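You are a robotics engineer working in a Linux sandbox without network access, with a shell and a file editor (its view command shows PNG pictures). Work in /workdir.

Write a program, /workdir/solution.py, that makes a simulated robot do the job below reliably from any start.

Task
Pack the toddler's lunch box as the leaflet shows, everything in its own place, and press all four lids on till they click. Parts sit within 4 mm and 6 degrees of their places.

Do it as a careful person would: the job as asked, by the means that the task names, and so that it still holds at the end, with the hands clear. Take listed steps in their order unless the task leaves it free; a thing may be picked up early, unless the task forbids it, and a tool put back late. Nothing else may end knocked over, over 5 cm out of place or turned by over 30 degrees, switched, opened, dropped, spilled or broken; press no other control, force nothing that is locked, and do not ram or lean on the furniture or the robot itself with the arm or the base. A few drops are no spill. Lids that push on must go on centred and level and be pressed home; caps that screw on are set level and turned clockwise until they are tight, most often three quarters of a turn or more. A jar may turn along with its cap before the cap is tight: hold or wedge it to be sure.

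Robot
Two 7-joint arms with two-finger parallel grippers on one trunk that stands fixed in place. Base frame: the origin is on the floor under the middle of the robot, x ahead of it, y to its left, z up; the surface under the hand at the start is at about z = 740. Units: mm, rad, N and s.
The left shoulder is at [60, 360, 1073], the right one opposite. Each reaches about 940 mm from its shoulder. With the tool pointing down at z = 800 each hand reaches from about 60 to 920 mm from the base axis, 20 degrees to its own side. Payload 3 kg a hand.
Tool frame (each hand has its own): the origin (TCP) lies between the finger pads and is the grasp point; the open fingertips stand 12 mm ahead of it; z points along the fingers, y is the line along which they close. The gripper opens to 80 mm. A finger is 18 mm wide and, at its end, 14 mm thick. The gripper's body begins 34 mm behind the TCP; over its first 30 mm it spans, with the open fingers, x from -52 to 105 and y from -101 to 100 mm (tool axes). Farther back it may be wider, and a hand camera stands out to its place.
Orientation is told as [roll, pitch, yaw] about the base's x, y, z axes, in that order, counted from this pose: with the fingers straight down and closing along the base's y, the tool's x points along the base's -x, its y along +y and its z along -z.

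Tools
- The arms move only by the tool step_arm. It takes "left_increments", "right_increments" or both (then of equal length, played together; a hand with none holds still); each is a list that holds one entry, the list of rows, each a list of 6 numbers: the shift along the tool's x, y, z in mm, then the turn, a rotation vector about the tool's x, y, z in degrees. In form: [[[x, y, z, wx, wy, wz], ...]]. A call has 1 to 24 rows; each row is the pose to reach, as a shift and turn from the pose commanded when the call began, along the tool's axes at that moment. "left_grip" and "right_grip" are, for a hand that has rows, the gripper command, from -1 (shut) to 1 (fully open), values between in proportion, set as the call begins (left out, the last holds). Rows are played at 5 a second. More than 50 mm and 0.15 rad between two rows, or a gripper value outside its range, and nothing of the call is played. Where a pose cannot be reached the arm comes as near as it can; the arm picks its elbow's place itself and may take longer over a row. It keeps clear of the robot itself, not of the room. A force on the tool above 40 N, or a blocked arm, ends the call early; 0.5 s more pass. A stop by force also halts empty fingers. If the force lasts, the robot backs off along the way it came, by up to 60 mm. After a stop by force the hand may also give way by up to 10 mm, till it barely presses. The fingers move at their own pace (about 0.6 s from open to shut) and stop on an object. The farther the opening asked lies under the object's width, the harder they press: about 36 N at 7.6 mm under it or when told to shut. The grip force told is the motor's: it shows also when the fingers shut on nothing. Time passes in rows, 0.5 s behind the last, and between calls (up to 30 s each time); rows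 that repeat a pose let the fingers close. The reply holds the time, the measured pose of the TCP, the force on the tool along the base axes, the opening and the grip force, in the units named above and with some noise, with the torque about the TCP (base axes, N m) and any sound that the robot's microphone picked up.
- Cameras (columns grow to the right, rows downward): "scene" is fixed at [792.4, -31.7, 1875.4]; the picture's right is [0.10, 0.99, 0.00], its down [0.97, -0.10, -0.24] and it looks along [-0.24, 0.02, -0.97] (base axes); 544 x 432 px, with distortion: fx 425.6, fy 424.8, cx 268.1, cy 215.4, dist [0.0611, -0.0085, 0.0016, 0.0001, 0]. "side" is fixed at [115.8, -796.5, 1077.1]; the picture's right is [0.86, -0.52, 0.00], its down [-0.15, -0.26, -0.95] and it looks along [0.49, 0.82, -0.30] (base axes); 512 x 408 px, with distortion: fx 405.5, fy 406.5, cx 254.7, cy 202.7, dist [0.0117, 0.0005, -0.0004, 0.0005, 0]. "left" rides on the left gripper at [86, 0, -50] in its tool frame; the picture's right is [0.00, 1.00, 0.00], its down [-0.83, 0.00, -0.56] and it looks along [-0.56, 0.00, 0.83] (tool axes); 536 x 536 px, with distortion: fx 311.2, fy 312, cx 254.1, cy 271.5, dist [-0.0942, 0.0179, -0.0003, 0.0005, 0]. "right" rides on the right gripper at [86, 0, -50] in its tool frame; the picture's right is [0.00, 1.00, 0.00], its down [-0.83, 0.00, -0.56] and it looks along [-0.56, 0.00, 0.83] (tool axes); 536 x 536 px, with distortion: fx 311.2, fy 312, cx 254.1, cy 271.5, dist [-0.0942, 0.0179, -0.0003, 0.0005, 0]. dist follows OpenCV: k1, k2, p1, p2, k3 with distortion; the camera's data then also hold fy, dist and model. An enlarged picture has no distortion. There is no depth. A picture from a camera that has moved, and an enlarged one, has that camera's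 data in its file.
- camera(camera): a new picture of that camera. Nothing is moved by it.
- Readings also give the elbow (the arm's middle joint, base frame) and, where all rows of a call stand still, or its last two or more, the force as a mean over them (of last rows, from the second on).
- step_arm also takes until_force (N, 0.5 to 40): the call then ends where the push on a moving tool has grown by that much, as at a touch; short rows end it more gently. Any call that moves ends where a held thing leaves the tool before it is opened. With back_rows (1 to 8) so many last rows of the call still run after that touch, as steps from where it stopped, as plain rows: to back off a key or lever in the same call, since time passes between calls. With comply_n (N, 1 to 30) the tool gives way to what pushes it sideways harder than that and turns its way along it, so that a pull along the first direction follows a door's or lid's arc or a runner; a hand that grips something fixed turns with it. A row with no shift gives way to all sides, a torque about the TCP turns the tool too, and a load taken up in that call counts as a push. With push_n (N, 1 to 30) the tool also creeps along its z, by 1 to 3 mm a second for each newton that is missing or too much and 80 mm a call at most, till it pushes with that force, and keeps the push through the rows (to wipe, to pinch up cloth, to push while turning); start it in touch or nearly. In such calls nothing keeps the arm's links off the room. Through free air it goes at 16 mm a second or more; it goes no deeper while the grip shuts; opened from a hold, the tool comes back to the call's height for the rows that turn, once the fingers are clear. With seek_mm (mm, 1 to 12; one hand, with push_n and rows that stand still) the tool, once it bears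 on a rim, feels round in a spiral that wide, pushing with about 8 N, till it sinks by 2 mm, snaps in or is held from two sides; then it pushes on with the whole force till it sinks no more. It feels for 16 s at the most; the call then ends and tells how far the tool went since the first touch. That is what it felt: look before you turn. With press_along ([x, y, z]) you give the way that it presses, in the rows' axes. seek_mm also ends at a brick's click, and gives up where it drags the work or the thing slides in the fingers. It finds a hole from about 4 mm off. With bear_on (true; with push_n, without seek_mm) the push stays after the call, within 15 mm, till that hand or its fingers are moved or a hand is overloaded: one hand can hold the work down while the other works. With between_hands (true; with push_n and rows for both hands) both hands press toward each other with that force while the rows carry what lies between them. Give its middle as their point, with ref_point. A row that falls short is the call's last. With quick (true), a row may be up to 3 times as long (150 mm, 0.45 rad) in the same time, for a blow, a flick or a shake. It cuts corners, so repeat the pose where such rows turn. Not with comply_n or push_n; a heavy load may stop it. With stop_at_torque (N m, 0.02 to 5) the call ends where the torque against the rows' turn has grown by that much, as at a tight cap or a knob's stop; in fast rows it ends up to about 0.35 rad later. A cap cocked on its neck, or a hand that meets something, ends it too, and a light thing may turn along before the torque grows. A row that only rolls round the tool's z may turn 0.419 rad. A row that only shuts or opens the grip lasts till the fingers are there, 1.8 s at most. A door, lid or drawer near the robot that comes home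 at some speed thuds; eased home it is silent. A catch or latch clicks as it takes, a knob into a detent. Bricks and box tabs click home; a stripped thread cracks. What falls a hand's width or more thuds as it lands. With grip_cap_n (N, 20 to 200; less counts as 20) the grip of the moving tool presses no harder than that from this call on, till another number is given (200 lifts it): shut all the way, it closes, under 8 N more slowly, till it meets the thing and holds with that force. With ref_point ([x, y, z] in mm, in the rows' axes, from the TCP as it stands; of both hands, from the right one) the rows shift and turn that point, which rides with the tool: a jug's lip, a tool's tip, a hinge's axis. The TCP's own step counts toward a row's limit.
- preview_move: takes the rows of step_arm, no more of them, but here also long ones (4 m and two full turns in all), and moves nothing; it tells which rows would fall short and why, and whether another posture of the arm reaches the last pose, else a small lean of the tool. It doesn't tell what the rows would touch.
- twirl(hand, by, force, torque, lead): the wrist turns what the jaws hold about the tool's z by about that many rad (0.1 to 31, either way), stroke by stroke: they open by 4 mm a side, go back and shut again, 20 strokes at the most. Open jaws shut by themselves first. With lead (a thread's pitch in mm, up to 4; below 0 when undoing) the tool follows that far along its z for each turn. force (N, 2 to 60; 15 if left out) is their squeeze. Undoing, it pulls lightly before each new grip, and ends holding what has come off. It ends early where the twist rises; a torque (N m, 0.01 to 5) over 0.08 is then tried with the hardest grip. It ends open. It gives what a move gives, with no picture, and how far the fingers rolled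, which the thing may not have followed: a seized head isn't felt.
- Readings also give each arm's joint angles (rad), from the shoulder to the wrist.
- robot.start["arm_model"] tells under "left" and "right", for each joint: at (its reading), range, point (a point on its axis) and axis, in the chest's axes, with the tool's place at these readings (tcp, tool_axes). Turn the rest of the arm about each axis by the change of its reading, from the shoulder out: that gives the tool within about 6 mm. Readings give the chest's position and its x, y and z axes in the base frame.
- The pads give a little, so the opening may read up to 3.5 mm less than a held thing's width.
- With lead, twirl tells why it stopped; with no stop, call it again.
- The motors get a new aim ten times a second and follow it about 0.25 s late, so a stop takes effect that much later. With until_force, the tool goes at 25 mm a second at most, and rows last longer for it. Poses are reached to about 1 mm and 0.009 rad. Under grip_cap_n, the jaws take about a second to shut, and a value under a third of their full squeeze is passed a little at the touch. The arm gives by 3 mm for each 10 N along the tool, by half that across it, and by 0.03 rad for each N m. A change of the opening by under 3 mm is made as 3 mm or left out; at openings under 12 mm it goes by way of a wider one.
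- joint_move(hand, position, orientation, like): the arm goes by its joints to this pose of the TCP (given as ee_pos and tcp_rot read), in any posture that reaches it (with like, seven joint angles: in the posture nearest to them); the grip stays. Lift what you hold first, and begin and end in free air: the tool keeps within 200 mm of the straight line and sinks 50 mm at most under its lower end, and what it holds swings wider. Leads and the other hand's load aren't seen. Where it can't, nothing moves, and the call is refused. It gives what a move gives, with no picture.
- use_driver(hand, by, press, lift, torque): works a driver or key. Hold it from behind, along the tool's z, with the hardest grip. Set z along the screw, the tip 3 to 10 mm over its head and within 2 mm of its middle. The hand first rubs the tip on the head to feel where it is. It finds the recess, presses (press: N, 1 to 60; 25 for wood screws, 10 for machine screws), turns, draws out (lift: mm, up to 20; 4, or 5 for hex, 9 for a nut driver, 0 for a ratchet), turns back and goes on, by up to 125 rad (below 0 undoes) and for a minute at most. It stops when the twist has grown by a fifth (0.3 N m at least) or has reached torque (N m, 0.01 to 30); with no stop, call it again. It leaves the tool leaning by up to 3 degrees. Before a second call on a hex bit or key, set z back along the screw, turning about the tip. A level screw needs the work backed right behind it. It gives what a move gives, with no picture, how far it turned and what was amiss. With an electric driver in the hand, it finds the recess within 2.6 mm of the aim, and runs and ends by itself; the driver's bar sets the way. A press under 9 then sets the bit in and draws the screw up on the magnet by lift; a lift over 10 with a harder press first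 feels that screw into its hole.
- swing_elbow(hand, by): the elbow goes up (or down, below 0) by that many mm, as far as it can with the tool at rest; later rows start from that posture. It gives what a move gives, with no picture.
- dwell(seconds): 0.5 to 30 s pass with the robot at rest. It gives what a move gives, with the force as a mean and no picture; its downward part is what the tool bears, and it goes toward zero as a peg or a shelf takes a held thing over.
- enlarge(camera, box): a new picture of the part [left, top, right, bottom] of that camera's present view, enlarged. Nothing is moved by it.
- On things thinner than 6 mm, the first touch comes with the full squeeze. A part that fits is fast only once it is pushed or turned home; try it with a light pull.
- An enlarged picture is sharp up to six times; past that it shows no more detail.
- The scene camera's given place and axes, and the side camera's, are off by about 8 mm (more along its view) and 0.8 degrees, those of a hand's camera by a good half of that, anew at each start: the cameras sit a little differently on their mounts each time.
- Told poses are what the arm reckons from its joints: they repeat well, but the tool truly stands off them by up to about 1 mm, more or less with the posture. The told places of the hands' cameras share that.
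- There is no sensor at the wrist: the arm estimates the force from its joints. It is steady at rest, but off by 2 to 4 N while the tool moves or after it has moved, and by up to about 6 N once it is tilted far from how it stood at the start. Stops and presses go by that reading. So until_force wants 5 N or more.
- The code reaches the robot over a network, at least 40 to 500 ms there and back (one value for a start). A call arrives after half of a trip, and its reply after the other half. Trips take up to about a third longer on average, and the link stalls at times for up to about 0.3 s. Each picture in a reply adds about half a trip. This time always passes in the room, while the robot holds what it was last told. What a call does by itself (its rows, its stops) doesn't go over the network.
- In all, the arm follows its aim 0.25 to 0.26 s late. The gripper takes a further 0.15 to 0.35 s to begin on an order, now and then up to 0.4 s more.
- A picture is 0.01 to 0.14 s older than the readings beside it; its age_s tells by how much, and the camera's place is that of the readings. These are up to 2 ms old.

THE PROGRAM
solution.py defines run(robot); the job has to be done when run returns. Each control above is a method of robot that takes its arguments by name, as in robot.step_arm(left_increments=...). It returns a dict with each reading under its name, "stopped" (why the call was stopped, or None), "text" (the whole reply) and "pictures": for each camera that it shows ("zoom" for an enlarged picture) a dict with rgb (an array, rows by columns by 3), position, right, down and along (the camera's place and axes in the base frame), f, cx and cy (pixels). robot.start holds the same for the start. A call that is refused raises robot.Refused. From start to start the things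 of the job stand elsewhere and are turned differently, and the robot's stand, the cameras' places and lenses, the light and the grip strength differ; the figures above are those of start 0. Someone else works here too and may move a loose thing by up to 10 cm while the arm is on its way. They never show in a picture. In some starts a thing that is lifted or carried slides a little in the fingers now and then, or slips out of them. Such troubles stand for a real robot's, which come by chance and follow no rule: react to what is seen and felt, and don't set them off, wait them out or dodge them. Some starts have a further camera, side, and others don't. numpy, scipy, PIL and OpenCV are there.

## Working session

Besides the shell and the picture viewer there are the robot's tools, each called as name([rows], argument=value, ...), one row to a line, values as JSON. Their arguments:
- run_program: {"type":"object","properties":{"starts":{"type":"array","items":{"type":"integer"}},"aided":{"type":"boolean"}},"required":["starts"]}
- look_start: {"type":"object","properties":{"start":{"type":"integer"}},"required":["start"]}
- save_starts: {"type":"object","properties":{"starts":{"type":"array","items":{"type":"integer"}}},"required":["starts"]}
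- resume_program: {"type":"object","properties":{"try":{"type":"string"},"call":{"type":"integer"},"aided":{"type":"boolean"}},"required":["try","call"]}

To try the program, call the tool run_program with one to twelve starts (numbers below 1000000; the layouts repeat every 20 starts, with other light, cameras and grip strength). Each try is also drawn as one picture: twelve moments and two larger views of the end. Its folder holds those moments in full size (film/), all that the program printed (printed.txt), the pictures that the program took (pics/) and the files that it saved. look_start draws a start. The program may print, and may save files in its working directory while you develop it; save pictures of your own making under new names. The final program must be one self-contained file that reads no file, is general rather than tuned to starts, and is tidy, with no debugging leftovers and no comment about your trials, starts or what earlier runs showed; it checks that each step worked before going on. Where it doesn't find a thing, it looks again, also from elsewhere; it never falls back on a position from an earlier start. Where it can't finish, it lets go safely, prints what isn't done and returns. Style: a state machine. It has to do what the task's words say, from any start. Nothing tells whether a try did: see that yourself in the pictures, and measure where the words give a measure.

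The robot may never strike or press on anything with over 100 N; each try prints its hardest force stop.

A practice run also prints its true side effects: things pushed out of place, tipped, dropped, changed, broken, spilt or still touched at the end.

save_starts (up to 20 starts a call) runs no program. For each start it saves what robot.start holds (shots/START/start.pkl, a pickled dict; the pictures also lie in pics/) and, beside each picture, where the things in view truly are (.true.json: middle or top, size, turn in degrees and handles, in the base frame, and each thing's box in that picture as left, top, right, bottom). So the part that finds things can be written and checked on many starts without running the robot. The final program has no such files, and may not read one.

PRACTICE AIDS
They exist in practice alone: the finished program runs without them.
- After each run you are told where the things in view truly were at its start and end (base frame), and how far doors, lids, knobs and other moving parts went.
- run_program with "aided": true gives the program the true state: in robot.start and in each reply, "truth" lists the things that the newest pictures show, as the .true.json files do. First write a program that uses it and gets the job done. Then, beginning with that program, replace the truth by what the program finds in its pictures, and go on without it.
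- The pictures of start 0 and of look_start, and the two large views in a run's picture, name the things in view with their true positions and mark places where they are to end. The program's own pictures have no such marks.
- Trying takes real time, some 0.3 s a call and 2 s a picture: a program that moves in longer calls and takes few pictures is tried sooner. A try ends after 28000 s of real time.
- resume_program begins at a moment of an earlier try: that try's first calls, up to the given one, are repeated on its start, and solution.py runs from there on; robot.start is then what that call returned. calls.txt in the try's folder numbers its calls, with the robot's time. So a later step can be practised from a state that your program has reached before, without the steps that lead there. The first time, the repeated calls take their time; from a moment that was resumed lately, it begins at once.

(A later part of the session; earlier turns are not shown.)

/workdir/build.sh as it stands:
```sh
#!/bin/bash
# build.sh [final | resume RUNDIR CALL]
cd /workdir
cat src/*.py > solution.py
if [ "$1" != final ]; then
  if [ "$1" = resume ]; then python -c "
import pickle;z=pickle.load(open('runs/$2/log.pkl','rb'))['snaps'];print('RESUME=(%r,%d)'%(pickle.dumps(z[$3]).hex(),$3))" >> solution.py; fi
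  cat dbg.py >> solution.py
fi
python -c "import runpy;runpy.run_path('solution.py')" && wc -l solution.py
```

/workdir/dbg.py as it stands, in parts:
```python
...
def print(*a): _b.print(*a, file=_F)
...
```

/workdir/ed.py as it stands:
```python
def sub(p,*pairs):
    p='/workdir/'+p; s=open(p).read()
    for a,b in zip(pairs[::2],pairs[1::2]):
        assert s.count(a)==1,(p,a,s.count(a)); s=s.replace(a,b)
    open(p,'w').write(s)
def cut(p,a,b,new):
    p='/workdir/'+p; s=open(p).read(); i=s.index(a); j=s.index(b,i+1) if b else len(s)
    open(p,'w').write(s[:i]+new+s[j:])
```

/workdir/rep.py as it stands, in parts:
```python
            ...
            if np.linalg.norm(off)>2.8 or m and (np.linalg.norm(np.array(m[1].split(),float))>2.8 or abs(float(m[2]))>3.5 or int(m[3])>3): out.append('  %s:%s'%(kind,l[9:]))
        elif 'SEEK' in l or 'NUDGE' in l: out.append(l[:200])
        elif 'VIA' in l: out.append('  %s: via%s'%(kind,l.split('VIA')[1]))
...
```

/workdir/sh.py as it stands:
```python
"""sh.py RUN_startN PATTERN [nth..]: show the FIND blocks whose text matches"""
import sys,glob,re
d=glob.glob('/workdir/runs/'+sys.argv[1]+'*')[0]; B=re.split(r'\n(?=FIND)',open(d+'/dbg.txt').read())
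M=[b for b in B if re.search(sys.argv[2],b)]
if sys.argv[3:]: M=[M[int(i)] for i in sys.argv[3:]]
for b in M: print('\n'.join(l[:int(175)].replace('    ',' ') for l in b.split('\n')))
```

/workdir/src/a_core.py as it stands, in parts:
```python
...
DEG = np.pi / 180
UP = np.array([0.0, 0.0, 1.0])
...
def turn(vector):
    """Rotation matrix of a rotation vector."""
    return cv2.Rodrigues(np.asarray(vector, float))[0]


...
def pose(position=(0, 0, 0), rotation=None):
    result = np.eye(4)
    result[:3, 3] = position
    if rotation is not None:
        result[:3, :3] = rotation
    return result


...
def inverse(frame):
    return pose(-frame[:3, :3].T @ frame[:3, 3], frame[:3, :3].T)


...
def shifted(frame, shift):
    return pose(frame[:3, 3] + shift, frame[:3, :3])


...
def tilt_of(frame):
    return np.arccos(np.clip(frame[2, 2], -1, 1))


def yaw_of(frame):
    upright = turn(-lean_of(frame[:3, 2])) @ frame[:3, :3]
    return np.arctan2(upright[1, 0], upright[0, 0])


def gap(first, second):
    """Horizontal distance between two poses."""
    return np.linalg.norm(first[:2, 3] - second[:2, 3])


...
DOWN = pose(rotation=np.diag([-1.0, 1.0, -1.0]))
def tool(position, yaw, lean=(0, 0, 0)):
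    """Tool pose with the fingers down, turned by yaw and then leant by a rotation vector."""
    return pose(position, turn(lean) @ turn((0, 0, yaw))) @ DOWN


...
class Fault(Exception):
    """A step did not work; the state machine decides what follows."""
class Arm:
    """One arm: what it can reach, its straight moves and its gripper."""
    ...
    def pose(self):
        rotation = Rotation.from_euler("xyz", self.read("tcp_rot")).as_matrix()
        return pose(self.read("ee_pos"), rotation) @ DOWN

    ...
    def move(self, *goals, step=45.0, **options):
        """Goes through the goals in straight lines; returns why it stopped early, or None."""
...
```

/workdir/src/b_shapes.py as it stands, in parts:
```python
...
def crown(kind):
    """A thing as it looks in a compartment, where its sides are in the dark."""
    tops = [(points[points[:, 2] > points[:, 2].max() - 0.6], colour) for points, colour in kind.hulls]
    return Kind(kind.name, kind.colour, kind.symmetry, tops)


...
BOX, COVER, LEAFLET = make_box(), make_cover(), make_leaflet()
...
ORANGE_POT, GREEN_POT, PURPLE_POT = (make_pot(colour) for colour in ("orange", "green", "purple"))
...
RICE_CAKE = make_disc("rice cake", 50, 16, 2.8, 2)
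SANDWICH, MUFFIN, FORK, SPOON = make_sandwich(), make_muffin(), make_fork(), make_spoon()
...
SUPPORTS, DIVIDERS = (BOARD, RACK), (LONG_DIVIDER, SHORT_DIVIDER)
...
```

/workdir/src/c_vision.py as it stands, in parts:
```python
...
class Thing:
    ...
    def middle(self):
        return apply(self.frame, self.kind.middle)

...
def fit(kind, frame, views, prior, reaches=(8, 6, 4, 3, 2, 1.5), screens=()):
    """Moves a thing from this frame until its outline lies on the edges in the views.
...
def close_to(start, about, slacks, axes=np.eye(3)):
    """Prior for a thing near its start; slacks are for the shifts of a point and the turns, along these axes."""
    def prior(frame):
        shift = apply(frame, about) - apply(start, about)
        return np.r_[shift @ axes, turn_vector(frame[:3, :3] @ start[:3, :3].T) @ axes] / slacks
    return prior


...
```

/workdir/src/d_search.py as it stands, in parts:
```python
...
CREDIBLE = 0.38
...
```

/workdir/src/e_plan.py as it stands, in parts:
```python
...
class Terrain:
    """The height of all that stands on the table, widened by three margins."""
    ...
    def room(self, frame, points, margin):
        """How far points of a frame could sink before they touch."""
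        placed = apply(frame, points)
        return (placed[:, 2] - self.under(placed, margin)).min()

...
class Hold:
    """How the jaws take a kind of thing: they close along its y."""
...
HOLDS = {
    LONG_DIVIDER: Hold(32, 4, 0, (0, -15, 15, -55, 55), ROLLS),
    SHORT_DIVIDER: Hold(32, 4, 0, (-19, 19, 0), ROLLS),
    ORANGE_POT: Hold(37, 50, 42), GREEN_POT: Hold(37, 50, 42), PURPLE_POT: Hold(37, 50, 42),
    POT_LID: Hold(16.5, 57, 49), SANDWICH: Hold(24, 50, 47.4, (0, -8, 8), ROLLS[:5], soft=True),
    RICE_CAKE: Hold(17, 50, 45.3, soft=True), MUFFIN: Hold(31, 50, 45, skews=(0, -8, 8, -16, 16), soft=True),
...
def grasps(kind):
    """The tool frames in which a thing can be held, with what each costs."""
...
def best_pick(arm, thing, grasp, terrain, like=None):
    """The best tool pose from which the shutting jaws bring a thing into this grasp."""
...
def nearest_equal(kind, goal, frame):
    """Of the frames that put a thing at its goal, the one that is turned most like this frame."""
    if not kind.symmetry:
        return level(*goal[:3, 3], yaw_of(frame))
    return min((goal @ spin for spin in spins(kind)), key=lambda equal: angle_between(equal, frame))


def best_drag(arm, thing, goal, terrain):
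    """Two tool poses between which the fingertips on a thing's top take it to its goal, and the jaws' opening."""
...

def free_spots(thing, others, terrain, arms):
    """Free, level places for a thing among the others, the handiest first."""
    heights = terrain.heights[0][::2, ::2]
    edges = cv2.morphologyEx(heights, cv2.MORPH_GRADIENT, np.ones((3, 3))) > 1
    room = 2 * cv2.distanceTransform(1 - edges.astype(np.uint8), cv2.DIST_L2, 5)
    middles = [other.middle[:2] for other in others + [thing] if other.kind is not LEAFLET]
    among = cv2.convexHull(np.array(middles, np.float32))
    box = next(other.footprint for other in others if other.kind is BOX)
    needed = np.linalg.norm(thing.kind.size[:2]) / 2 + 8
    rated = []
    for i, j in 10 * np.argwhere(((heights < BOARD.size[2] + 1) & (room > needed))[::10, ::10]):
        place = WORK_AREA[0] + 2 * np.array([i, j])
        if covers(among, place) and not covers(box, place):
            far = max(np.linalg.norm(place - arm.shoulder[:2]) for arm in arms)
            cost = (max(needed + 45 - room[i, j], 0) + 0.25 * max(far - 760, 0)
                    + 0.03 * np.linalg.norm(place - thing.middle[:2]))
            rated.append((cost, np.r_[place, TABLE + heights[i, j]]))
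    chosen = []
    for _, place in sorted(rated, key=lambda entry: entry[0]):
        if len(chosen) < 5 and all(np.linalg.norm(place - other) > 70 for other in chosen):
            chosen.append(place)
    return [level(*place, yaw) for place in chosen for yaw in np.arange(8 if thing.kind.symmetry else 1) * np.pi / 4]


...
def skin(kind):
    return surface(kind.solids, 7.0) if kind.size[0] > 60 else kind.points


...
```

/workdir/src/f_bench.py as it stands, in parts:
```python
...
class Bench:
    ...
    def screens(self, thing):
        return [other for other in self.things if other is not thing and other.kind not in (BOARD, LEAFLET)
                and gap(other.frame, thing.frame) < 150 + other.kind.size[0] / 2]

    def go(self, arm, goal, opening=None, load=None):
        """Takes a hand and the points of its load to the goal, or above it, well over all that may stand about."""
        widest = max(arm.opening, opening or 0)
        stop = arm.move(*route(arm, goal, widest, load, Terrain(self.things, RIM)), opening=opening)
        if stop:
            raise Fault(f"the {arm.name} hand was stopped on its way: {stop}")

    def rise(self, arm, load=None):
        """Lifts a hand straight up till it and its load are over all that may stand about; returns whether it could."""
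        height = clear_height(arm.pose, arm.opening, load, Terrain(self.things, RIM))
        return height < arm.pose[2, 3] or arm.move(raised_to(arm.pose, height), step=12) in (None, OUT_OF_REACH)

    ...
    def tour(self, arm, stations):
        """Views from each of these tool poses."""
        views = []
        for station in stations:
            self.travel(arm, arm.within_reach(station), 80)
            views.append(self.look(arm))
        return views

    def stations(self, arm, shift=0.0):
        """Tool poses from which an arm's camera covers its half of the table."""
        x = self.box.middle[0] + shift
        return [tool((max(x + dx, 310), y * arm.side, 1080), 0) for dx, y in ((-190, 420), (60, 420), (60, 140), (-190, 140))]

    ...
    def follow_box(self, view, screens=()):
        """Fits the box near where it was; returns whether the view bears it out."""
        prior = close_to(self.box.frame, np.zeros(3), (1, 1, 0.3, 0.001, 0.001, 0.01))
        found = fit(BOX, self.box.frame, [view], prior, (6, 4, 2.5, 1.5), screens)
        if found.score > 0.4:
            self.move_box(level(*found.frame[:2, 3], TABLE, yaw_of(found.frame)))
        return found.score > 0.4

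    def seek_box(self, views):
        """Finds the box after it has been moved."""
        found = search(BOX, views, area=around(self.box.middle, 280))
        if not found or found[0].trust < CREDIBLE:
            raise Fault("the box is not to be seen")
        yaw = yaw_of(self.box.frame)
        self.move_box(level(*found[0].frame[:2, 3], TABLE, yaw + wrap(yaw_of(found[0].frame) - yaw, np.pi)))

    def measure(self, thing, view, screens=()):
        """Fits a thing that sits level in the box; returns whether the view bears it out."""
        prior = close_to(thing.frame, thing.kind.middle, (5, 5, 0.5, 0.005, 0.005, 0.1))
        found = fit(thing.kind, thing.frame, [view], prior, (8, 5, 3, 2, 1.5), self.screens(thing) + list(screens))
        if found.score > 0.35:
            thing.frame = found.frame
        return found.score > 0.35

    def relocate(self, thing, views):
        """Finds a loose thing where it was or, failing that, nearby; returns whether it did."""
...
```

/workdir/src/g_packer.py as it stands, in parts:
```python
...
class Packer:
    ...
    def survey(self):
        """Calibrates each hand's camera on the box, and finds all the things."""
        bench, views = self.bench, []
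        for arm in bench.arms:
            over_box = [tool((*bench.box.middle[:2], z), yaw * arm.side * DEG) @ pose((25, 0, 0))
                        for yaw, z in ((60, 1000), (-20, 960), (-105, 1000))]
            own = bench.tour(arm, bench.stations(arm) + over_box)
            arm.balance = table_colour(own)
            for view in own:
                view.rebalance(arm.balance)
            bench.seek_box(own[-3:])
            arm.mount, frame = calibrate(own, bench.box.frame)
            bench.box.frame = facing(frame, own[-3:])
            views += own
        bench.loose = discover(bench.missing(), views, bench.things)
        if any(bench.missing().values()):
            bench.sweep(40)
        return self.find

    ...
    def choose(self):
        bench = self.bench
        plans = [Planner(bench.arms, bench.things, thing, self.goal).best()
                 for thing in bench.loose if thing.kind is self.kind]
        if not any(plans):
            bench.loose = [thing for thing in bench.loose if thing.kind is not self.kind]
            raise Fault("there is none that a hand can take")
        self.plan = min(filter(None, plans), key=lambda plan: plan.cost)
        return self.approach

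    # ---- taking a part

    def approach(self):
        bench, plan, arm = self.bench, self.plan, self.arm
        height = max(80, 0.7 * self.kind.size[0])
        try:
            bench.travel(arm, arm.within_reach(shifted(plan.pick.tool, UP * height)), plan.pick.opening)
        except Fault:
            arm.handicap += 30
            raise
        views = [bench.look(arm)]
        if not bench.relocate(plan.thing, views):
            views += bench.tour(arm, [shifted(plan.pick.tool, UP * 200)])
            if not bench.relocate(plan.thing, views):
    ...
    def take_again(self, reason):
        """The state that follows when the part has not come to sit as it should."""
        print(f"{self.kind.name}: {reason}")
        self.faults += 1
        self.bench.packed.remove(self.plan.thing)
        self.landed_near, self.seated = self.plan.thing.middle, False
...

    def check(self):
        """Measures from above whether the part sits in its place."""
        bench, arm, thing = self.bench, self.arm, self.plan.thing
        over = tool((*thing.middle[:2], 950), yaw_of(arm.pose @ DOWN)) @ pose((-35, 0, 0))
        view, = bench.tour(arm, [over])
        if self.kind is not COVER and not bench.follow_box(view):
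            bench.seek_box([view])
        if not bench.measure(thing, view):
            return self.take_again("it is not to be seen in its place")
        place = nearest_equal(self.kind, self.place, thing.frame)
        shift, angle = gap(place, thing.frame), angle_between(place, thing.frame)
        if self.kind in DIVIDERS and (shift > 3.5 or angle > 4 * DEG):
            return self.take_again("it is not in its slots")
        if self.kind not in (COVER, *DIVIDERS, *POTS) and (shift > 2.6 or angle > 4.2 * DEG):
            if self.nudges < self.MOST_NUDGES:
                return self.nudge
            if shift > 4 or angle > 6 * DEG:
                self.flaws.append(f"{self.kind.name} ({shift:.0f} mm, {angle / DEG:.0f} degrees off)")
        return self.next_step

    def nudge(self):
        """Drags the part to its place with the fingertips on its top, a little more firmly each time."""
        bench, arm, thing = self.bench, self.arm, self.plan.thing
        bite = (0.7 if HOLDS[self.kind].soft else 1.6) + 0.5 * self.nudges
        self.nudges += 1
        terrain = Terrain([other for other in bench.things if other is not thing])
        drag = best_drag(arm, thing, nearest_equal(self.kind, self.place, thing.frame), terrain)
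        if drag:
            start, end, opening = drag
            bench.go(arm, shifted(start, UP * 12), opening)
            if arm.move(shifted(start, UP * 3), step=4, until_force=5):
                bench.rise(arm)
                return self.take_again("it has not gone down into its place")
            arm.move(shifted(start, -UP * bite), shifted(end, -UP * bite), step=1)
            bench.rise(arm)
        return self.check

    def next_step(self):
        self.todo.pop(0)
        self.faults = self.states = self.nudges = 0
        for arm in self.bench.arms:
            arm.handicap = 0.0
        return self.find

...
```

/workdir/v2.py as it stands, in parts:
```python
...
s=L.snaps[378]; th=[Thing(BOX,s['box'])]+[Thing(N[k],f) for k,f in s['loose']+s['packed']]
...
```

View /workdir/a.png

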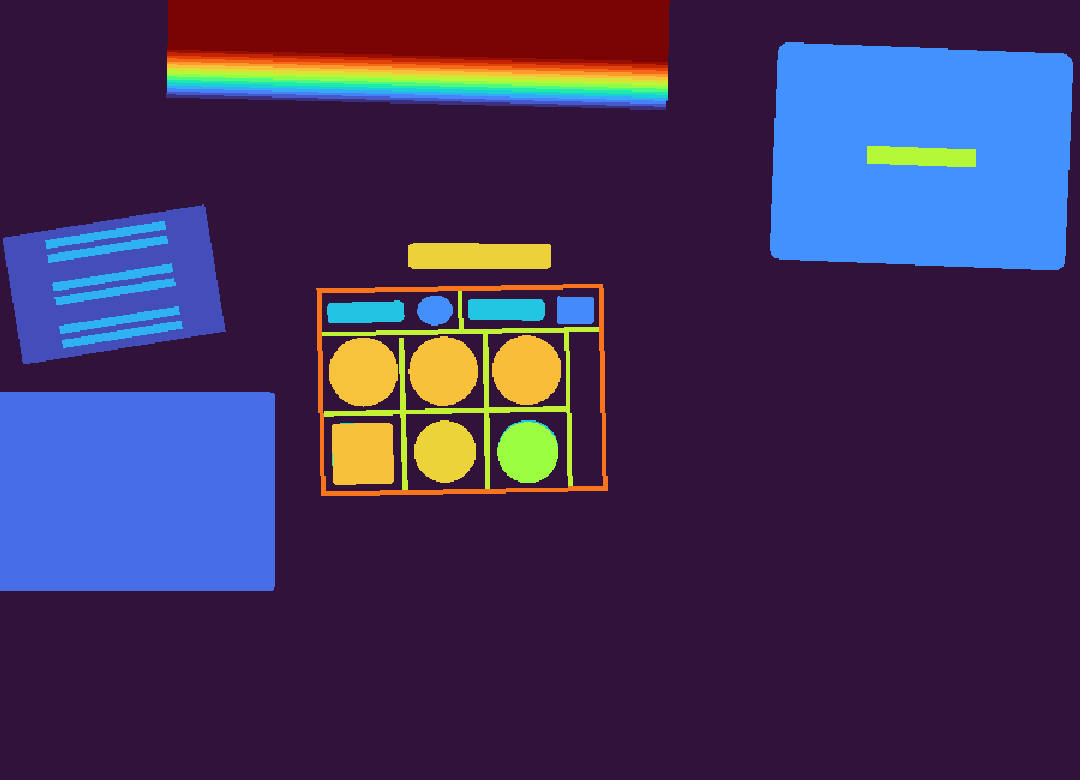

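```bash
cd /workdir; cp -r src bak/src_$(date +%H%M); cat > e1.py <<'EOF'
from ed import *
sub('src/f_bench.py',
'''        prior = close_to(self.box.frame, np.zeros(3), (1, 1, 0.3, 0.001, 0.001, 0.01))
        found = fit(BOX, self.box.frame, [view], prior, (6, 4, 2.5, 1.5), screens)
        if found.score > 0.4:
''','''        prior = close_to(self.box.frame, np.zeros(3), (1, 1, 0.3, 0.001, 0.001, 0.01))
        found = fit(BOX, self.box.frame, [view], prior, (3, 2, 1.5), screens)
        if found.score < 0.6:
            farther = fit(BOX, self.box.frame, [view], prior, (8, 6, 4, 2.5, 1.5), screens)
            found = farther if farther.score > found.score + 0.08 else found
        if found.score > 0.4:
''',
'''    def seek_box(self, views):
''','''    def seek_box(self, views, least=CREDIBLE):
''',
'found[0].trust < CREDIBLE:','found[0].trust < least:',
'''        found = fit(thing.kind, thing.frame, [view], prior, (8, 5, 3, 2, 1.5), self.screens(thing) + list(screens))
''','''        low = thing.kind in (SANDWICH, RICE_CAKE, FORK, SPOON)
        shape, reaches = (crown(thing.kind), (8, 5, 4, 3.5)) if low else (thing.kind, (8, 5, 3, 2, 1.5))
        found = fit(shape, thing.frame, [view], prior, reaches, self.screens(thing) + list(screens))
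''')
sub('src/g_packer.py','bench.seek_box(own[-3:])','bench.seek_box(own[-3:], least=0.05)',
'''        if not any(plans):
            bench.loose = [thing for thing in bench.loose if thing.kind is not self.kind]
            raise Fault("there is none that a hand can take")
        self.plan = min(filter(None, plans), key=lambda plan: plan.cost)
        return self.approach
''','''        if not any(plans):
            return self.draw_clear
        self.plan = min(filter(None, plans), key=lambda plan: plan.cost)
        return self.approach

    def draw_clear(self):
        """Drags a part out of a place where no hand gets round it."""
        bench = self.bench
        for thing in [thing for thing in bench.loose if thing.kind is self.kind]:
            arm, goal = clearing(bench.arms, bench.things, thing)
            if arm and bench.relocate(thing, [bench.look_down(arm, thing)]):
                arm, goal = clearing([arm], bench.things, thing)
                if arm and bench.drag(arm, thing, goal, self.faults + 1):
                    thing.frame = goal
                    bench.relocate(thing, [bench.look_down(arm, thing)])
                    return self.choose
            bench.loose.remove(thing)
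        raise Fault("there is none that a hand can take")
''',
'''        over = tool((*thing.middle[:2], 950), yaw_of(arm.pose @ DOWN)) @ pose((-35, 0, 0))
        view, = bench.tour(arm, [over])
''','''        view = bench.look_down(arm, thing)
''')
cut('src/g_packer.py','    def nudge(self):','    def next_step','''    def nudge(self):
        """Drags the part to its place, a little more firmly each time."""
        thing = self.plan.thing
        self.nudges += 1
        if self.bench.drag(self.arm, thing, nearest_equal(self.kind, self.place, thing.frame), self.nudges - 1):
            return self.check
        return self.take_again("it has not gone down into its place")

''')
sub('src/f_bench.py','''    def stations(self''','''    def look_down(self, arm, thing):
        """A view of a thing from close above."""
        return self.tour(arm, [tool((*thing.middle[:2], 950), yaw_of(arm.pose @ DOWN)) @ pose((-35, 0, 0))])[0]

    def drag(self, arm, thing, goal, firmness):
        """Draws a thing along with the fingertips on its top; returns False if its top stands too high."""
        way = best_drag(arm, thing, goal, Terrain([other for other in self.things if other is not thing]))
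        if not way:
            return True
        start, end, opening = way
        bite = UP * ((0.7 if HOLDS[thing.kind].soft else 1.6) + 0.5 * min(firmness, 3))
        self.go(arm, shifted(start, UP * 12), opening)
        too_high = arm.move(shifted(start, UP * 3), step=4, until_force=5)
        if not too_high:
            arm.move(shifted(start, -bite), shifted(end, -bite), step=1 + gap(start, end) / 30)
        self.rise(arm)
        return not too_high

    def stations(self''')
sub('src/e_plan.py','''def free_spots(''','''def clearing(arms, things, thing):
    """An arm that can drag a hemmed-in thing to where a hand gets round it, and that frame; or two Nones."""
    kind, terrain = thing.kind, Terrain([other for other in things if other is not thing])
    upright = tilt_of(thing.frame) < 5 * DEG and kind not in DIVIDERS
    headings = range(0, 360, 180 if kind.size[2] > kind.size[1] else 45) if upright else ()
    straight = [grasp for grasp, _ in grasps(kind) if tilt_of(grasp @ DOWN) < 1 * DEG]
    for distance, heading in product(range(20, 141, 20), headings):
        along = turn((0, 0, yaw_of(thing.frame) + heading * DEG))[:, 0]
        way = [shifted(thing.frame, along * reach) for reach in range(10, distance + 1, 10)]
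        if all(terrain.room(frame, skin(kind), 0) > -1.5 for frame in way):
            short = Thing(kind, way[-2])
            for arm in arms:
                if (any(best_pick(arm, short, grasp, terrain).cost < 25 for grasp in straight)
                        and best_drag(arm, thing, way[-1], terrain)):
                    return arm, way[-1]
    return None, None


def free_spots(''')
sub('src/e_plan.py','ORANGE_POT: Hold(37, 50, 42), GREEN_POT: Hold(37, 50, 42), PURPLE_POT: Hold(37, 50, 42),','ORANGE_POT: Hold(39, 50, 42), GREEN_POT: Hold(39, 50, 42), PURPLE_POT: Hold(39, 50, 42),')
EOF
python e1.py; cat >> v2.py <<'EOF'
class R: pass
arms=[Arm(None,n,{n+'_ee_pos':[400,300*s,1000],n+'_tcp_rot':[0,0,0]}) for n,s in (('left',1),('right',-1))]
t=time.time(); a,g=clearing(arms,th+ice,ice[0]); print(a.name,inverse(s['box'])@g,time.time()-t)
EOF
python v2.py; ./build.sh resume 020_start52 353; grep -n "^353\|^ *353" runs/020_start52/calls.txt
```

```text
353 [[  0.   -1.   -0.  111.3]
 [  1.    0.    0.  -17. ]
 [ -0.   -0.    1.   -0.1]
 [  0.    0.    0.    1. ]]
left [[  0.   -1.   -0.  109.5]
 [  1.    0.    0.  -97. ]
 [ -0.   -0.    1.   -0.1]
 [  0.    0.    0.    1. ]] 0.5545248985290527
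1900 solution.py
353:353 623.3 s camera
```

resume_program(try="020_start52", call=353, aided=true)

```text
start 52: the program ran to its end; ended at 658 s after 19 calls; force stops 0; side effects: none; picture: runs/021_start52/film.png
truly, at the start (base frame, mm): lunch box middle [619.0, 64.0, 768.0], turned -88.0 degrees; long divider middle [747.0, 359.0, 764.0], turned -81.0 degrees; short divider middle [676.0, 348.0, 764.0], turned -81.0 degrees; short divider middle [711.0, 354.0, 764.0], turned -81.0 degrees; purple snack pot middle [668.0, -231.0, 759.0], turned 160.0 degrees; green snack pot middle [441.0, -222.0, 759.0], turned 115.0 degrees; orange snack pot middle [780.0, -98.0, 759.0], turned -44.0 degrees; sandwich square middle [428.0, 156.0, 751.0], turned 104.0 degrees; rice cake middle [415.0, 394.0, 748.0], turned -171.0 degrees; sandwich square middle [581.0, 488.0, 758.0], turned -39.0 degrees; rice cake middle [468.0, 309.0, 758.0], turned -48.0 degrees; mini muffin middle [792.0, 125.0, 760.0], turned -173.0 degrees; ice pack middle [735.0, 50.0, 763.0], turned -90.0 degrees; chunky spoon middle [453.0, 79.0, 748.0], turned -11.0 degrees; chunky fork middle [491.0, -11.0, 748.0], turned -91.0 degrees; snack pot lid middle [463.0, -111.0, 745.0], turned -90.0 degrees
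truly, at the end (base frame, mm): lunch box middle [623.0, 64.0, 768.0], turned -88.0 degrees; long divider middle [605.0, 78.0, 762.0], turned -88.0 degrees; short divider middle [606.0, 43.0, 762.0], turned 2.0 degrees; short divider middle [604.0, 112.0, 762.0], turned 2.0 degrees; purple snack pot middle [637.0, 146.0, 763.0], turned -167.0 degrees; green snack pot middle [639.0, 79.0, 763.0], turned 132.0 degrees; orange snack pot middle [640.0, 10.0, 763.0], turned -26.0 degrees; sandwich square middle [569.0, 147.0, 755.0], turned 92.0 degrees; rice cake middle [572.0, 8.0, 768.0], turned -154.0 degrees; sandwich square middle [569.0, 147.0, 777.0], turned -178.0 degrees; rice cake middle [572.0, 8.0, 752.0], turned -169.0 degrees; mini muffin middle [571.0, 78.0, 764.0], turned -172.0 degrees; ice pack middle [735.0, 50.0, 763.0], turned -90.0 degrees; chunky spoon middle [687.0, 124.0, 752.0], turned -88.0 degrees; chunky fork middle [690.0, 6.0, 752.0], turned -89.0 degrees; snack pot lid middle [640.0, 10.0, 782.0], turned -89.0 degrees
```

```bash
cd /workdir; cat runs/021_start52/dbg.txt | cut -c1-200 | tail -40
```

```text
FIND spoon #353 t623 cpu1 j3 0.1 0.5
  plan left c49 at[454.3  78.3 747.8] pick t0 c1 o35 l0.0 g(-16,p0) place z809 fall47 
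    relocate spoon v356 s0.91 n76 d[-0.5  0.5 -0. ] a0.2 err[ 0.8 -0.1 -0.2] y0.5 t0/0
    close_in spoon v358 s0.92 n78 d[ 0. -0. -0.] a0.2 err[ 0.8 -0.2 -0.2] y0.4 t0/0
    grasp #361 w17.2/26.2
    load_in_hand spoon v364 s0.91 n52 d[-0.3  0.6  0.6] a0.1 err[-0.4  0.2 -0.1] y-0.2 t0/1
    follow_box lunch box v364 s0.99 n91 d[-1.4  0.6 -0.2] a0.3 err[-0.2 -0.1 -0.8] y-0.3 t0/0
    lower #368 d[-0.1  0.3 -0.3] w17.2/26.7
    follow_box lunch box v372 s0.98 n196 d[-0.   0.4 -0.1] a0.4 err[-0.2  0.3 -0.8] y-0.3 t0/0
    measure spoon v372 s0.52 n66 d[ 0.6  0.3 -0.1] a0.7 err[ 1.1  1.4 -5. ] y-0.7 t0/0
    CHECK off[ 0.6  0.3 -0.1] TRUE-err[ 0.4  1.  -0.2] y0.0 t0/0
FIND ice pack #372 t658 cpu2 j3 0.6 0.2
Traceback (most recent call last):
  File "solution.py", line 1897, in run
    P.run()
    ~~~~~^^
  File "solution.py", line 1455, in run
    state = state()
  File "solution.py", line 1869, in f
    if name == 'choose': print('  plan %s c%.0f at%s pick t%.0f c%.0f o%.0f l%.1f g(%.0f,p%.0f) place z%.0f fall%.0f %s' % (p.arm.name, p.cost, p.thing.middle, tilt_of(p.pick.tool@DOWN)/DEG, p.pick.co
                                                                                                                            ^^^^^
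AttributeError: 'NoneType' object has no attribute 'arm'

END #372 t658 cpu2
```

```bash
cd /workdir; sed -i "s/if name == 'choose': print/if name == 'draw_clear': print('  DRAWN CLEAR')\n        if name == 'choose' and r.__name__ == 'approach': print/" dbg.py; sed -i "s/'SEEK' in l or 'NUDGE' in l/'SEEK' in l or 'NUDGE' in l or 'DRAWN' in l/" rep.py; ./build.sh resume 020_start52 353
```

```text
1901 solution.py
```

resume_program(try="020_start52", call=353, aided=true)

```text
start 52: the program ran to its end; ended at 755 s after 68 calls; force stops 0; side effects: none; picture: runs/022_start52/film.png
truly, at the start (base frame, mm): lunch box middle [619.0, 64.0, 768.0], turned -88.0 degrees; long divider middle [747.0, 359.0, 764.0], turned -81.0 degrees; short divider middle [676.0, 348.0, 764.0], turned -81.0 degrees; short divider middle [711.0, 354.0, 764.0], turned -81.0 degrees; purple snack pot middle [668.0, -231.0, 759.0], turned 160.0 degrees; green snack pot middle [441.0, -222.0, 759.0], turned 115.0 degrees; orange snack pot middle [780.0, -98.0, 759.0], turned -44.0 degrees; sandwich square middle [428.0, 156.0, 751.0], turned 104.0 degrees; rice cake middle [415.0, 394.0, 748.0], turned -171.0 degrees; sandwich square middle [581.0, 488.0, 758.0], turned -39.0 degrees; rice cake middle [468.0, 309.0, 758.0], turned -48.0 degrees; mini muffin middle [792.0, 125.0, 760.0], turned -173.0 degrees; ice pack middle [735.0, 50.0, 763.0], turned -90.0 degrees; chunky spoon middle [453.0, 79.0, 748.0], turned -11.0 degrees; chunky fork middle [491.0, -11.0, 748.0], turned -91.0 degrees; snack pot lid middle [463.0, -111.0, 745.0], turned -90.0 degrees
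truly, at the end (base frame, mm): lunch box middle [624.0, 65.0, 768.0], turned -88.0 degrees; long divider middle [606.0, 79.0, 762.0], turned -88.0 degrees; short divider middle [607.0, 44.0, 762.0], turned 2.0 degrees; short divider middle [605.0, 114.0, 762.0], turned 2.0 degrees; purple snack pot middle [638.0, 148.0, 763.0], turned -167.0 degrees; green snack pot middle [640.0, 81.0, 763.0], turned 132.0 degrees; rice cake middle [573.0, 9.0, 768.0], turned -154.0 degrees; sandwich square middle [570.0, 148.0, 777.0], turned -178.0 degrees; mini muffin middle [573.0, 79.0, 764.0], turned -172.0 degrees; ice pack middle [610.0, -39.0, 767.0], turned -179.0 degrees; chunky spoon middle [689.0, 126.0, 752.0], turned -88.0 degrees; chunky fork middle [692.0, 8.0, 752.0], turned -89.0 degrees; snack pot lid middle [641.0, 11.0, 782.0], turned -89.0 degrees; snack pot lid middle [640.0, 81.0, 782.0], turned 47.0 degrees; snack pot lid middle [638.0, 147.0, 782.0], turned 180.0 degrees; lunch box lid middle [624.0, 65.0, 807.0], turned 92.0 degrees
```

```bash
cd /workdir; python sh.py 022_start52 'FIND (ice|box)' | cut -c1-200 | tail -60
```

```text
FIND ice pack #372 t658 cpu1 j3 0.6 0.2
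 relocate ice pack v374 s0.97 n69 d[-1.7  0.8  0.1] a0.1 err[-0.2  0.9 -0.2] y-0.1 t0/0
 relocate ice pack v381 s0.83 n89 d[ 2.1  4.7 -0. ] a0.3 err[-0.3  0.6 -0.3] y0.2 t0/0
  DRAWN CLEAR
  plan right c26 at[736.7 -24.4 762.7] pick t0 c0 o39 l0.0 g(-47,p0) place z809 fall19 
 relocate ice pack v384 s0.82 n89 d[ 0.9 -0.4  0.1] a0.0 err[ 0.6  0.2 -0.2] y0.2 t0/0
 close_in ice pack v386 s0.80 n89 d[-0.7  0.1 -0. ] a0.1 err[-0.1  0.3 -0.2] y0.3 t0/0
 grasp #389 w19.6/38.0
 load_in_hand ice pack v392 s0.57 n68 d[0.7 0.4 0.1] a0.1 err[ 1.4  0.5 -0.6] y0.6 t0/0
 load_in_hand ice pack v392 s0.60 n67 d[1.  0.3 3.3] a1.2 err[ 1.7  0.5 -0.4] y0.5 t1/0
 load_in_hand ice pack v392 s0.56 n66 d[1.6 0.4 8.1] a2.9 err[ 2.3  0.5 -0.6] y0.6 t3/0
 load_in_hand ice pack v392 s0.56 n68 d[ 7.7  0.5 14.7] a14.1 err[ 1.4  0.4 -0.5] y0.5 t0/0
 load_in_hand ice pack v392 s0.61 n61 d[-2.6  0.6 -6.4] a8.2 err[2.4 0.8 0.8] y0.9 t6/0
 load_in_hand ice pack v392 s0.37 n76 d[7.8 0.2 6.4] a10.0 err[ -9.4  -0.1 -18.2] y0.2 t20/0
 load_in_hand ice pack v392 s0.58 n54 d[ -3. 0.7 -19.9] a18.1 err[3.2 1.  1.7] y1.0 t12/0
 follow_box lunch box v392 s1.00 n94 d[ 1.6 -0.3  0. ] a0.6 err[ 1.3  0.  -0.6] y-0.2 t0/0
 lower #396 d[ 0.  -0.  -0.3] w19.6/37.7
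 follow_box lunch box v400 s1.00 n151 d[-0.7 -0.6 -0.1] a0.8 err[ 0.6 -0.6 -0.7] y-0.2 t0/0
 measure ice pack v400 s0.56 n69 d[0.4 2.4 0.1] a1.2 err[ 1.2  2.4 -0.1] y0.3 t0/0
 CHECK off[0.5 2.5 0.1] TRUE-err[ 0.6  0.4 -0.2] y1.0 t0/0
FIND box lid #400 t714 cpu5 j3 0.1 0.2
  plan right c1 at[ 819.4 -318.   747. ] pick t0 c1 o33 l0.0 g(0,p0) place z823 fall0 
 relocate box lid v402 s0.98 n166 d[ 0.   1.5 -0.5] a0.0 
 close_in box lid v404 s1.00 n89 d[-0.7 -0.4  0.5] a0.1 
 grasp #407 w13.8/38.1
 load_in_hand box lid v410 s0.81 n67 d[ 0.   0.1 -0.2] a0.1 
 load_in_hand box lid v410 s0.81 n66 d[0.  0.1 2.7] a0.3 
  #414 r [623.2  63.4 824.9] F[-0.6  1.9  0. ] w13.8/37.9 row 6 (right hand): the force on the tool changed by as much as  
 lower #414 d[-0.4  0.1  1.7] w13.8/37.9
  #415 r [624.6  64.7 823.6] F[-8.  -5.8 29.1] w13.8/38.2  ['heard: snap']
 measure box lid v420 s1.00 n147 d[ 2.   2.  -0.1] a1.2 
 CHECK off[ 2.1  2.  -0.1]
```

```bash
cd /workdir; ./build.sh
```

```text
1900 solution.py
```

run_program(starts=[42,50,53,54,56,57,58,60,61,63,64,65], aided=true)

```text
start 42: the simulator could not run this start; take another

start 50: the simulator could not run this start; take another

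start 53: the simulator could not run this start; take another

start 54: the simulator could not run this start; take another

start 56: the simulator could not run this start; take another

start 57: the simulator could not run this start; take another

start 58: the program ran to its end; ended at 892 s after 458 calls; force stops 0; side effects: none; picture: runs/023_start58/film.png
truly, at the start (base frame, mm): lunch box middle [685.0, -11.0, 768.0], turned -87.0 degrees; long divider middle [850.0, 298.0, 764.0], turned -91.0 degrees; short divider middle [778.0, 299.0, 764.0], turned -91.0 degrees; short divider middle [814.0, 298.0, 764.0], turned -91.0 degrees; purple snack pot middle [724.0, -193.0, 759.0], turned 63.0 degrees; green snack pot middle [613.0, -459.0, 759.0], turned 19.0 degrees; orange snack pot middle [839.0, -191.0, 759.0], turned 159.0 degrees; sandwich square middle [568.0, 495.0, 751.0], turned 117.0 degrees; rice cake middle [675.0, 229.0, 758.0], turned 162.0 degrees; sandwich square middle [799.0, 501.0, 751.0], turned 124.0 degrees; rice cake middle [708.0, 349.0, 758.0], turned 134.0 degrees; mini muffin middle [938.0, 281.0, 760.0], turned 136.0 degrees; ice pack middle [847.0, 121.0, 763.0], turned -111.0 degrees; chunky spoon middle [556.0, 79.0, 748.0], turned -80.0 degrees; chunky fork middle [532.0, -67.0, 748.0], turned -65.0 degrees; snack pot lid middle [696.0, -283.0, 745.0], turned -84.0 degrees
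truly, at the end (base frame, mm): lunch box middle [691.0, -10.0, 768.0], turned -87.0 degrees; long divider middle [671.0, 3.0, 762.0], turned -87.0 degrees; short divider middle [673.0, -31.0, 762.0], turned 2.0 degrees; short divider middle [670.0, 38.0, 762.0], turned 3.0 degrees; purple snack pot middle [702.0, 74.0, 763.0], turned 81.0 degrees; green snack pot middle [706.0, 5.0, 763.0], turned 72.0 degrees; orange snack pot middle [710.0, -64.0, 763.0], turned 162.0 degrees; sandwich square middle [635.0, 71.0, 777.0], turned 92.0 degrees; rice cake middle [641.0, -66.0, 768.0], turned -164.0 degrees; sandwich square middle [635.0, 71.0, 755.0], turned 92.0 degrees; rice cake middle [641.0, -68.0, 752.0], turned 30.0 degrees; mini muffin middle [639.0, 3.0, 764.0], turned -70.0 degrees; ice pack middle [677.0, -114.0, 767.0], turned 3.0 degrees; chunky spoon middle [753.0, 51.0, 752.0], turned -87.0 degrees; chunky fork middle [757.0, -66.0, 752.0], turned -88.0 degrees; snack pot lid middle [702.0, 74.0, 782.0], turned -54.0 degrees

start 60: the program ran to its end; ended at 1090 s after 503 calls; force stops 0; side effects: none; picture: runs/023_start60/film.png
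truly, at the start (base frame, mm): lunch box middle [645.0, 50.0, 768.0], turned -90.0 degrees; long divider middle [792.0, 332.0, 764.0], turned -90.0 degrees; short divider middle [720.0, 332.0, 764.0], turned -90.0 degrees; short divider middle [756.0, 332.0, 764.0], turned -90.0 degrees; purple snack pot middle [623.0, -436.0, 759.0], turned -27.0 degrees; green snack pot middle [502.0, -125.0, 759.0], turned -134.0 degrees; orange snack pot middle [596.0, -131.0, 759.0], turned 84.0 degrees; sandwich square middle [634.0, 326.0, 761.0], turned 79.0 degrees; rice cake middle [474.0, 323.0, 748.0], turned 3.0 degrees; sandwich square middle [820.0, 151.0, 751.0], turned -89.0 degrees; rice cake middle [937.0, 374.0, 748.0], turned -171.0 degrees; mini muffin middle [637.0, 507.0, 765.0], turned 100.0 degrees; ice pack middle [828.0, 42.0, 763.0], turned 57.0 degrees; chunky spoon middle [485.0, 190.0, 748.0], turned -11.0 degrees; chunky fork middle [498.0, 59.0, 748.0], turned 54.0 degrees; snack pot lid middle [518.0, -432.0, 745.0], turned -78.0 degrees
truly, at the end (base frame, mm): lunch box middle [651.0, 53.0, 768.0], turned -90.0 degrees; long divider middle [633.0, 67.0, 762.0], turned -90.0 degrees; short divider middle [633.0, 33.0, 762.0], turned 0.0 degrees; short divider middle [633.0, 102.0, 762.0], turned 0.0 degrees; purple snack pot middle [666.0, 139.0, 763.0], turned 33.0 degrees; green snack pot middle [666.0, 68.0, 763.0], turned -129.0 degrees; orange snack pot middle [666.0, 0.0, 763.0], turned 84.0 degrees; sandwich square middle [599.0, 137.0, 755.0], turned 0.0 degrees; rice cake middle [599.0, -2.0, 752.0], turned 19.0 degrees; sandwich square middle [599.0, 137.0, 777.0], turned -180.0 degrees; rice cake middle [601.0, 0.0, 768.0],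 turned -155.0 degrees; mini muffin middle [600.0, 65.0, 764.0], turned 160.0 degrees; ice pack middle [632.0, -50.0, 767.0], turned 180.0 degrees; chunky spoon middle [718.0, 111.0, 752.0], turned -90.0 degrees; chunky fork middle [718.0, -5.0, 752.0], turned -90.0 degrees; snack pot lid middle [666.0, 68.0, 782.0], turned -24.0 degrees

start 61: the simulator could not run this start; take another

start 63: the program ran to its end; ended at 966 s after 463 calls; force stops 0; side effects: none; picture: runs/023_start63/film.png
truly, at the start (base frame, mm): lunch box middle [645.0, -50.0, 768.0], turned -90.0 degrees; long divider middle [845.0, 220.0, 764.0], turned -89.0 degrees; short divider middle [773.0, 218.0, 764.0], turned -89.0 degrees; short divider middle [809.0, 219.0, 764.0], turned -89.0 degrees; purple snack pot middle [508.0, -258.0, 759.0], turned -78.0 degrees; green snack pot middle [560.0, -378.0, 759.0], turned -61.0 degrees; orange snack pot middle [597.0, -272.0, 759.0], turned -96.0 degrees; sandwich square middle [605.0, 449.0, 751.0], turned 128.0 degrees; rice cake middle [490.0, 172.0, 754.0], turned 69.0 degrees; sandwich square middle [488.0, 99.0, 756.0], turned -172.0 degrees; rice cake middle [593.0, 257.0, 758.0], turned 103.0 degrees; mini muffin middle [472.0, 272.0, 762.0], turned 46.0 degrees; ice pack middle [825.0, 58.0, 763.0], turned -2.0 degrees; chunky spoon middle [482.0, -19.0, 748.0], turned -40.0 degrees; chunky fork middle [513.0, -134.0, 748.0], turned -85.0 degrees; snack pot lid middle [818.0, -101.0, 745.0], turned -143.0 degrees
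truly, at the end (base frame, mm): lunch box middle [648.0, -49.0, 768.0], turned -90.0 degrees; long divider middle [630.0, -34.0, 762.0], turned -90.0 degrees; short divider middle [630.0, -69.0, 762.0], turned 0.0 degrees; short divider middle [630.0, 1.0, 762.0], turned 0.0 degrees; purple snack pot middle [663.0, 36.0, 763.0], turned -63.0 degrees; green snack pot middle [664.0, -32.0, 763.0], turned -32.0 degrees; orange snack pot middle [663.0, -103.0, 763.0], turned -81.0 degrees; sandwich square middle [597.0, 35.0, 755.0], turned 90.0 degrees; rice cake middle [598.0, -104.0, 768.0], turned 168.0 degrees; sandwich square middle [596.0, 35.0, 777.0], turned -89.0 degrees; rice cake middle [596.0, -103.0, 752.0], turned 133.0 degrees; mini muffin middle [596.0, -33.0, 764.0], turned -17.0 degrees; ice pack middle [630.0, -154.0, 767.0], turned -1.0 degrees; chunky spoon middle [714.0, 9.0, 752.0], turned -90.0 degrees; chunky fork middle [714.0, -107.0, 752.0], turned -90.0 degrees; snack pot lid middle [663.0, 36.0, 781.0], turned 128.0 degrees

start 64: the program ran to its end; ended at 800 s after 404 calls; force stops 0; side effects: none; picture: runs/023_start64/film.png
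truly, at the start (base frame, mm): lunch box middle [644.0, 8.0, 768.0], turned -94.0 degrees; long divider middle [791.0, 270.0, 764.0], turned -93.0 degrees; short divider middle [719.0, 274.0, 764.0], turned -93.0 degrees; short divider middle [755.0, 272.0, 764.0], turned -93.0 degrees; purple snack pot middle [604.0, -299.0, 759.0], turned 125.0 degrees; green snack pot middle [614.0, -403.0, 759.0], turned -75.0 degrees; orange snack pot middle [573.0, -189.0, 759.0], turned 66.0 degrees; sandwich square middle [497.0, 367.0, 760.0], turned -69.0 degrees; rice cake middle [596.0, 237.0, 758.0], turned -46.0 degrees; sandwich square middle [481.0, 250.0, 756.0], turned -66.0 degrees; rice cake middle [688.0, 456.0, 748.0], turned -180.0 degrees; mini muffin middle [895.0, 303.0, 760.0], turned 145.0 degrees; ice pack middle [830.0, 33.0, 763.0], turned -66.0 degrees; chunky spoon middle [466.0, 90.0, 748.0], turned -95.0 degrees; chunky fork middle [504.0, -35.0, 748.0], turned -82.0 degrees; snack pot lid middle [480.0, -172.0, 745.0], turned 180.0 degrees
truly, at the end (base frame, mm): lunch box middle [647.0, 9.0, 768.0], turned -94.0 degrees; long divider middle [631.0, 24.0, 762.0], turned -94.0 degrees; short divider middle [629.0, -10.0, 762.0], turned -4.0 degrees; short divider middle [633.0, 59.0, 762.0], turned -5.0 degrees; purple snack pot middle [670.0, 93.0, 763.0], turned 165.0 degrees; green snack pot middle [664.0, 23.0, 763.0], turned -49.0 degrees; orange snack pot middle [660.0, -46.0, 763.0], turned 77.0 degrees; sandwich square middle [603.0, 96.0, 777.0], turned 175.0 degrees; rice cake middle [592.0, -41.0, 752.0], turned -21.0 degrees; sandwich square middle [602.0, 95.0, 755.0], turned 176.0 degrees; rice cake middle [592.0, -42.0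, 768.0], turned -154.0 degrees; mini muffin middle [598.0, 28.0, 764.0], turned 141.0 degrees; ice pack middle [621.0, -95.0, 767.0], turned -4.0 degrees; chunky spoon middle [718.0, 64.0, 752.0], turned -94.0 degrees; chunky fork middle [710.0, -54.0, 752.0], turned -95.0 degrees; snack pot lid middle [664.0, 23.0, 781.0], turned 179.0 degrees

start 65: the simulator could not run this start; take another
```

```bash
cd /workdir; python rep.py 023; python st.py 023
```

```text
== 023_start42 []
== 023_start50 []
== 023_start53 []
== 023_start54 []
== 023_start56 []
== 023_start57 []
== 023_start58 ['END #458 t892 cpu90']
  green pot: it is not under the hand
  muffin: via [620.  300.  749.6]
  muffin: it slipped out of the fingers
  ice pack: it has not gone down into its place
  NUDGE seek_dropped
  SEEK [(array([ 671.3, -118.2,  766.8]), 's0.71', True, 'err[-0.7 -1.2 -0.2] y-0.6 t0/0')] check
  ice pack: off[-0.8 -2.7 -0.1] TRUE-err[-0.4  3.4 -0.2] y-1.0 t0/0
  NUDGE check
  box lid: off[ 5.   2.4 -0.1]
== 023_start60 ['END #503 t1090 cpu96']
  green pot: it did not come up with the hand
  SEEK [(array([ 509.8, -127.9,  758.9]), 's1.00', False, 'err[-0.2  0.1 -0.1] y0.0 t0/0')] find
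  green pot: it did not come up with the hand
  SEEK [(array([ 489.2, -123.2,  758.8]), 's1.00', False, 'err[ 0.2 -0.2 -0.2] y0.0 t0/0')] find
  pot lid: off[2.4 2.4 0.3] TRUE-err[-2.5 -2.5  0.1] y0.0 t0/0
  NUDGE check
  pot lid: off[ 0.8  2.9 -0.1] TRUE-
  NUDGE check
  muffin: off[ 1.3 -3.5 -0.1] TRUE-err[-1.5  3.5  0.7] y0.0 t0/0
  NUDGE check
  muffin: off[ 0.9 -2.5 -0.2] TRUE-err[-1.5  2.5  0.7] y0.0 t0/0
  NUDGE check
  muffin: off[ 1.  -2.5 -0.4] TRUE-err[-1.5  2.5  0.7] y0.0 t0/0
  NUDGE check
  ice pack: it does not go down into its place
  ice pack: off[ 0.7 -2.8 -0. ] TRUE-err[ 0.   3.  -0.2] y0.0 t0/0
  NUDGE check
  box lid: off[1.7 2.5 0.3]
  Not done: ice pack (1 mm, 14 degrees off)
== 023_start61 []
== 023_start63 ['END #463 t966 cpu94']
  muffin: via [580.  180.  750.3]
  sandwich: there is none that a hand can take
  spoon: it is not under the hand
  ice pack: off[0.6 2.8 0. ] TRUE-err[-1.   0.  -0.2] y0.0 t0/0
  NUDGE check
== 023_start64 ['END #404 t800 cpu88']
  pot lid: off[ 2.3  1.4 -0.1] TRUE-err[-2.5 -1.6  1.1] y0.0 t0/0
  NUDGE check
  ice pack: off[-0.7 -0.8 -0. ] TRUE-err[ 1.9  2.5 -0.2] y0.0 t0/0
  box lid: off[ 2.5  2.3 -0.1]
== 023_start65 []
long divider   n  4 score min 0.87 med 0.99 | off med 0.6 max 0.8 | true med 0.9 top [0.9 0.9 1.1] yaw max 0.0 | hand min 0.88 med 0.96
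short divider  n  8 score min 0.71 med 0.97 | off med 0.4 max 1.2 | true med 1.0 top [1.4 1.4 1.4] yaw max 0.0 | hand min 0.92 med 0.98
pot            n 12 score min 0.80 med 0.85 | off med 0.6 max 1.3 | true med 1.2 top [1.5 1.6 1.6] yaw max 0.0 | hand min 0.77 med 0.89
pot lid        n 15 score min 0.93 med 0.98 | off med 1.4 max 3.4 | true med 1.3 top [1.6 3.  3.5] yaw max 0.0 | hand min 0.82 med 0.88
muffin         n  7 score min 0.58 med 0.66 | off med 2.3 max 3.7 | true med 2.5 top [2.9 2.9 3.8] yaw max 0.0 | hand min 0.77 med 0.92
rice cake      n  8 score min 0.54 med 0.69 | off med 1.3 max 1.6 | true med 0.9 top [1.6 2.1 2.1] yaw max 0.0 | hand min 0.64 med 0.74
sandwich       n  8 score min 0.77 med 0.96 | off med 0.6 max 1.4 | true med 0.7 top [1.  1.2 1.5] yaw max 1.0 | hand min 0.73 med 0.81
fork           n  4 score min 0.53 med 0.60 | off med 1.4 max 2.2 | true med 1.1 top [0.9 1.2 2.5] yaw max 1.0 | hand min 0.73 med 0.75
spoon          n  4 score min 0.50 med 0.66 | off med 1.0 max 1.3 | true med 1.4 top [1.4 1.4 1.9] yaw max 1.0 | hand min 0.88 med 0.89
ice pack       n 11 score min 0.53 med 0.96 | off med 1.1 max 2.9 | true med 1.4 top [3.  3.1 3.4] yaw max 1.0 | hand min 0.79 med 0.89
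box lid        n  4 score min 1.00 med 1.00 | off med 3.2 max 5.5 | true med nan top [0. 0. 0.] yaw max nan | hand min 0.71 med 0.94
```

```bash
cd /workdir; for s in 42 50 53 54 56 57 61 65; do echo "== $s: $(ls runs/023_start$s | tr '\n' ' ') pics $(ls runs/023_start$s/pics 2>/dev/null| wc -l)"; grep FIND runs/023_start$s/dbg.txt | tail -1; tail -1 runs/023_start$s/dbg.txt | cut -c1-160; ls -l --time-style=full-iso runs/023_start$s/dbg.txt | cut -c30-80; done; free -g; df -h /workdir | tail -1; nproc; du -sh runs
```

```text
== 42: dbg.txt pics printed.txt solution.py  pics 38
26-12-27 18:50:41.321137972 +0000 runs/023_start42/
== 50: dbg.txt pics printed.txt solution.py  pics 38
     #19 unwind
026-12-27 18:51:36.473139987 +0000 runs/023_start50
== 53: dbg.txt pics printed.txt solution.py  pics 38
26-12-27 18:50:58.257138591 +0000 runs/023_start53/
== 54: dbg.txt pics printed.txt solution.py  pics 38
26-12-27 18:51:05.673138862 +0000 runs/023_start54/
== 56: dbg.txt pics printed.txt solution.py  pics 38
26-12-27 18:50:40.829137954 +0000 runs/023_start56/
== 57: dbg.txt pics printed.txt solution.py  pics 38
26-12-27 18:51:04.201138808 +0000 runs/023_start57/
== 61: dbg.txt pics printed.txt solution.py  pics 38
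26-12-27 18:50:36.021137778 +0000 runs/023_start61/
== 65: dbg.txt pics printed.txt solution.py  pics 38
26-12-27 18:50:40.045137925 +0000 runs/023_start65/
               total        used        free      shared  buff/cache   available
Mem:               3           0           3           0           0           3
Swap:              0           0           0
/dev/vda        252G  3.1G   79G   4% /
2
1.5G	runs
```

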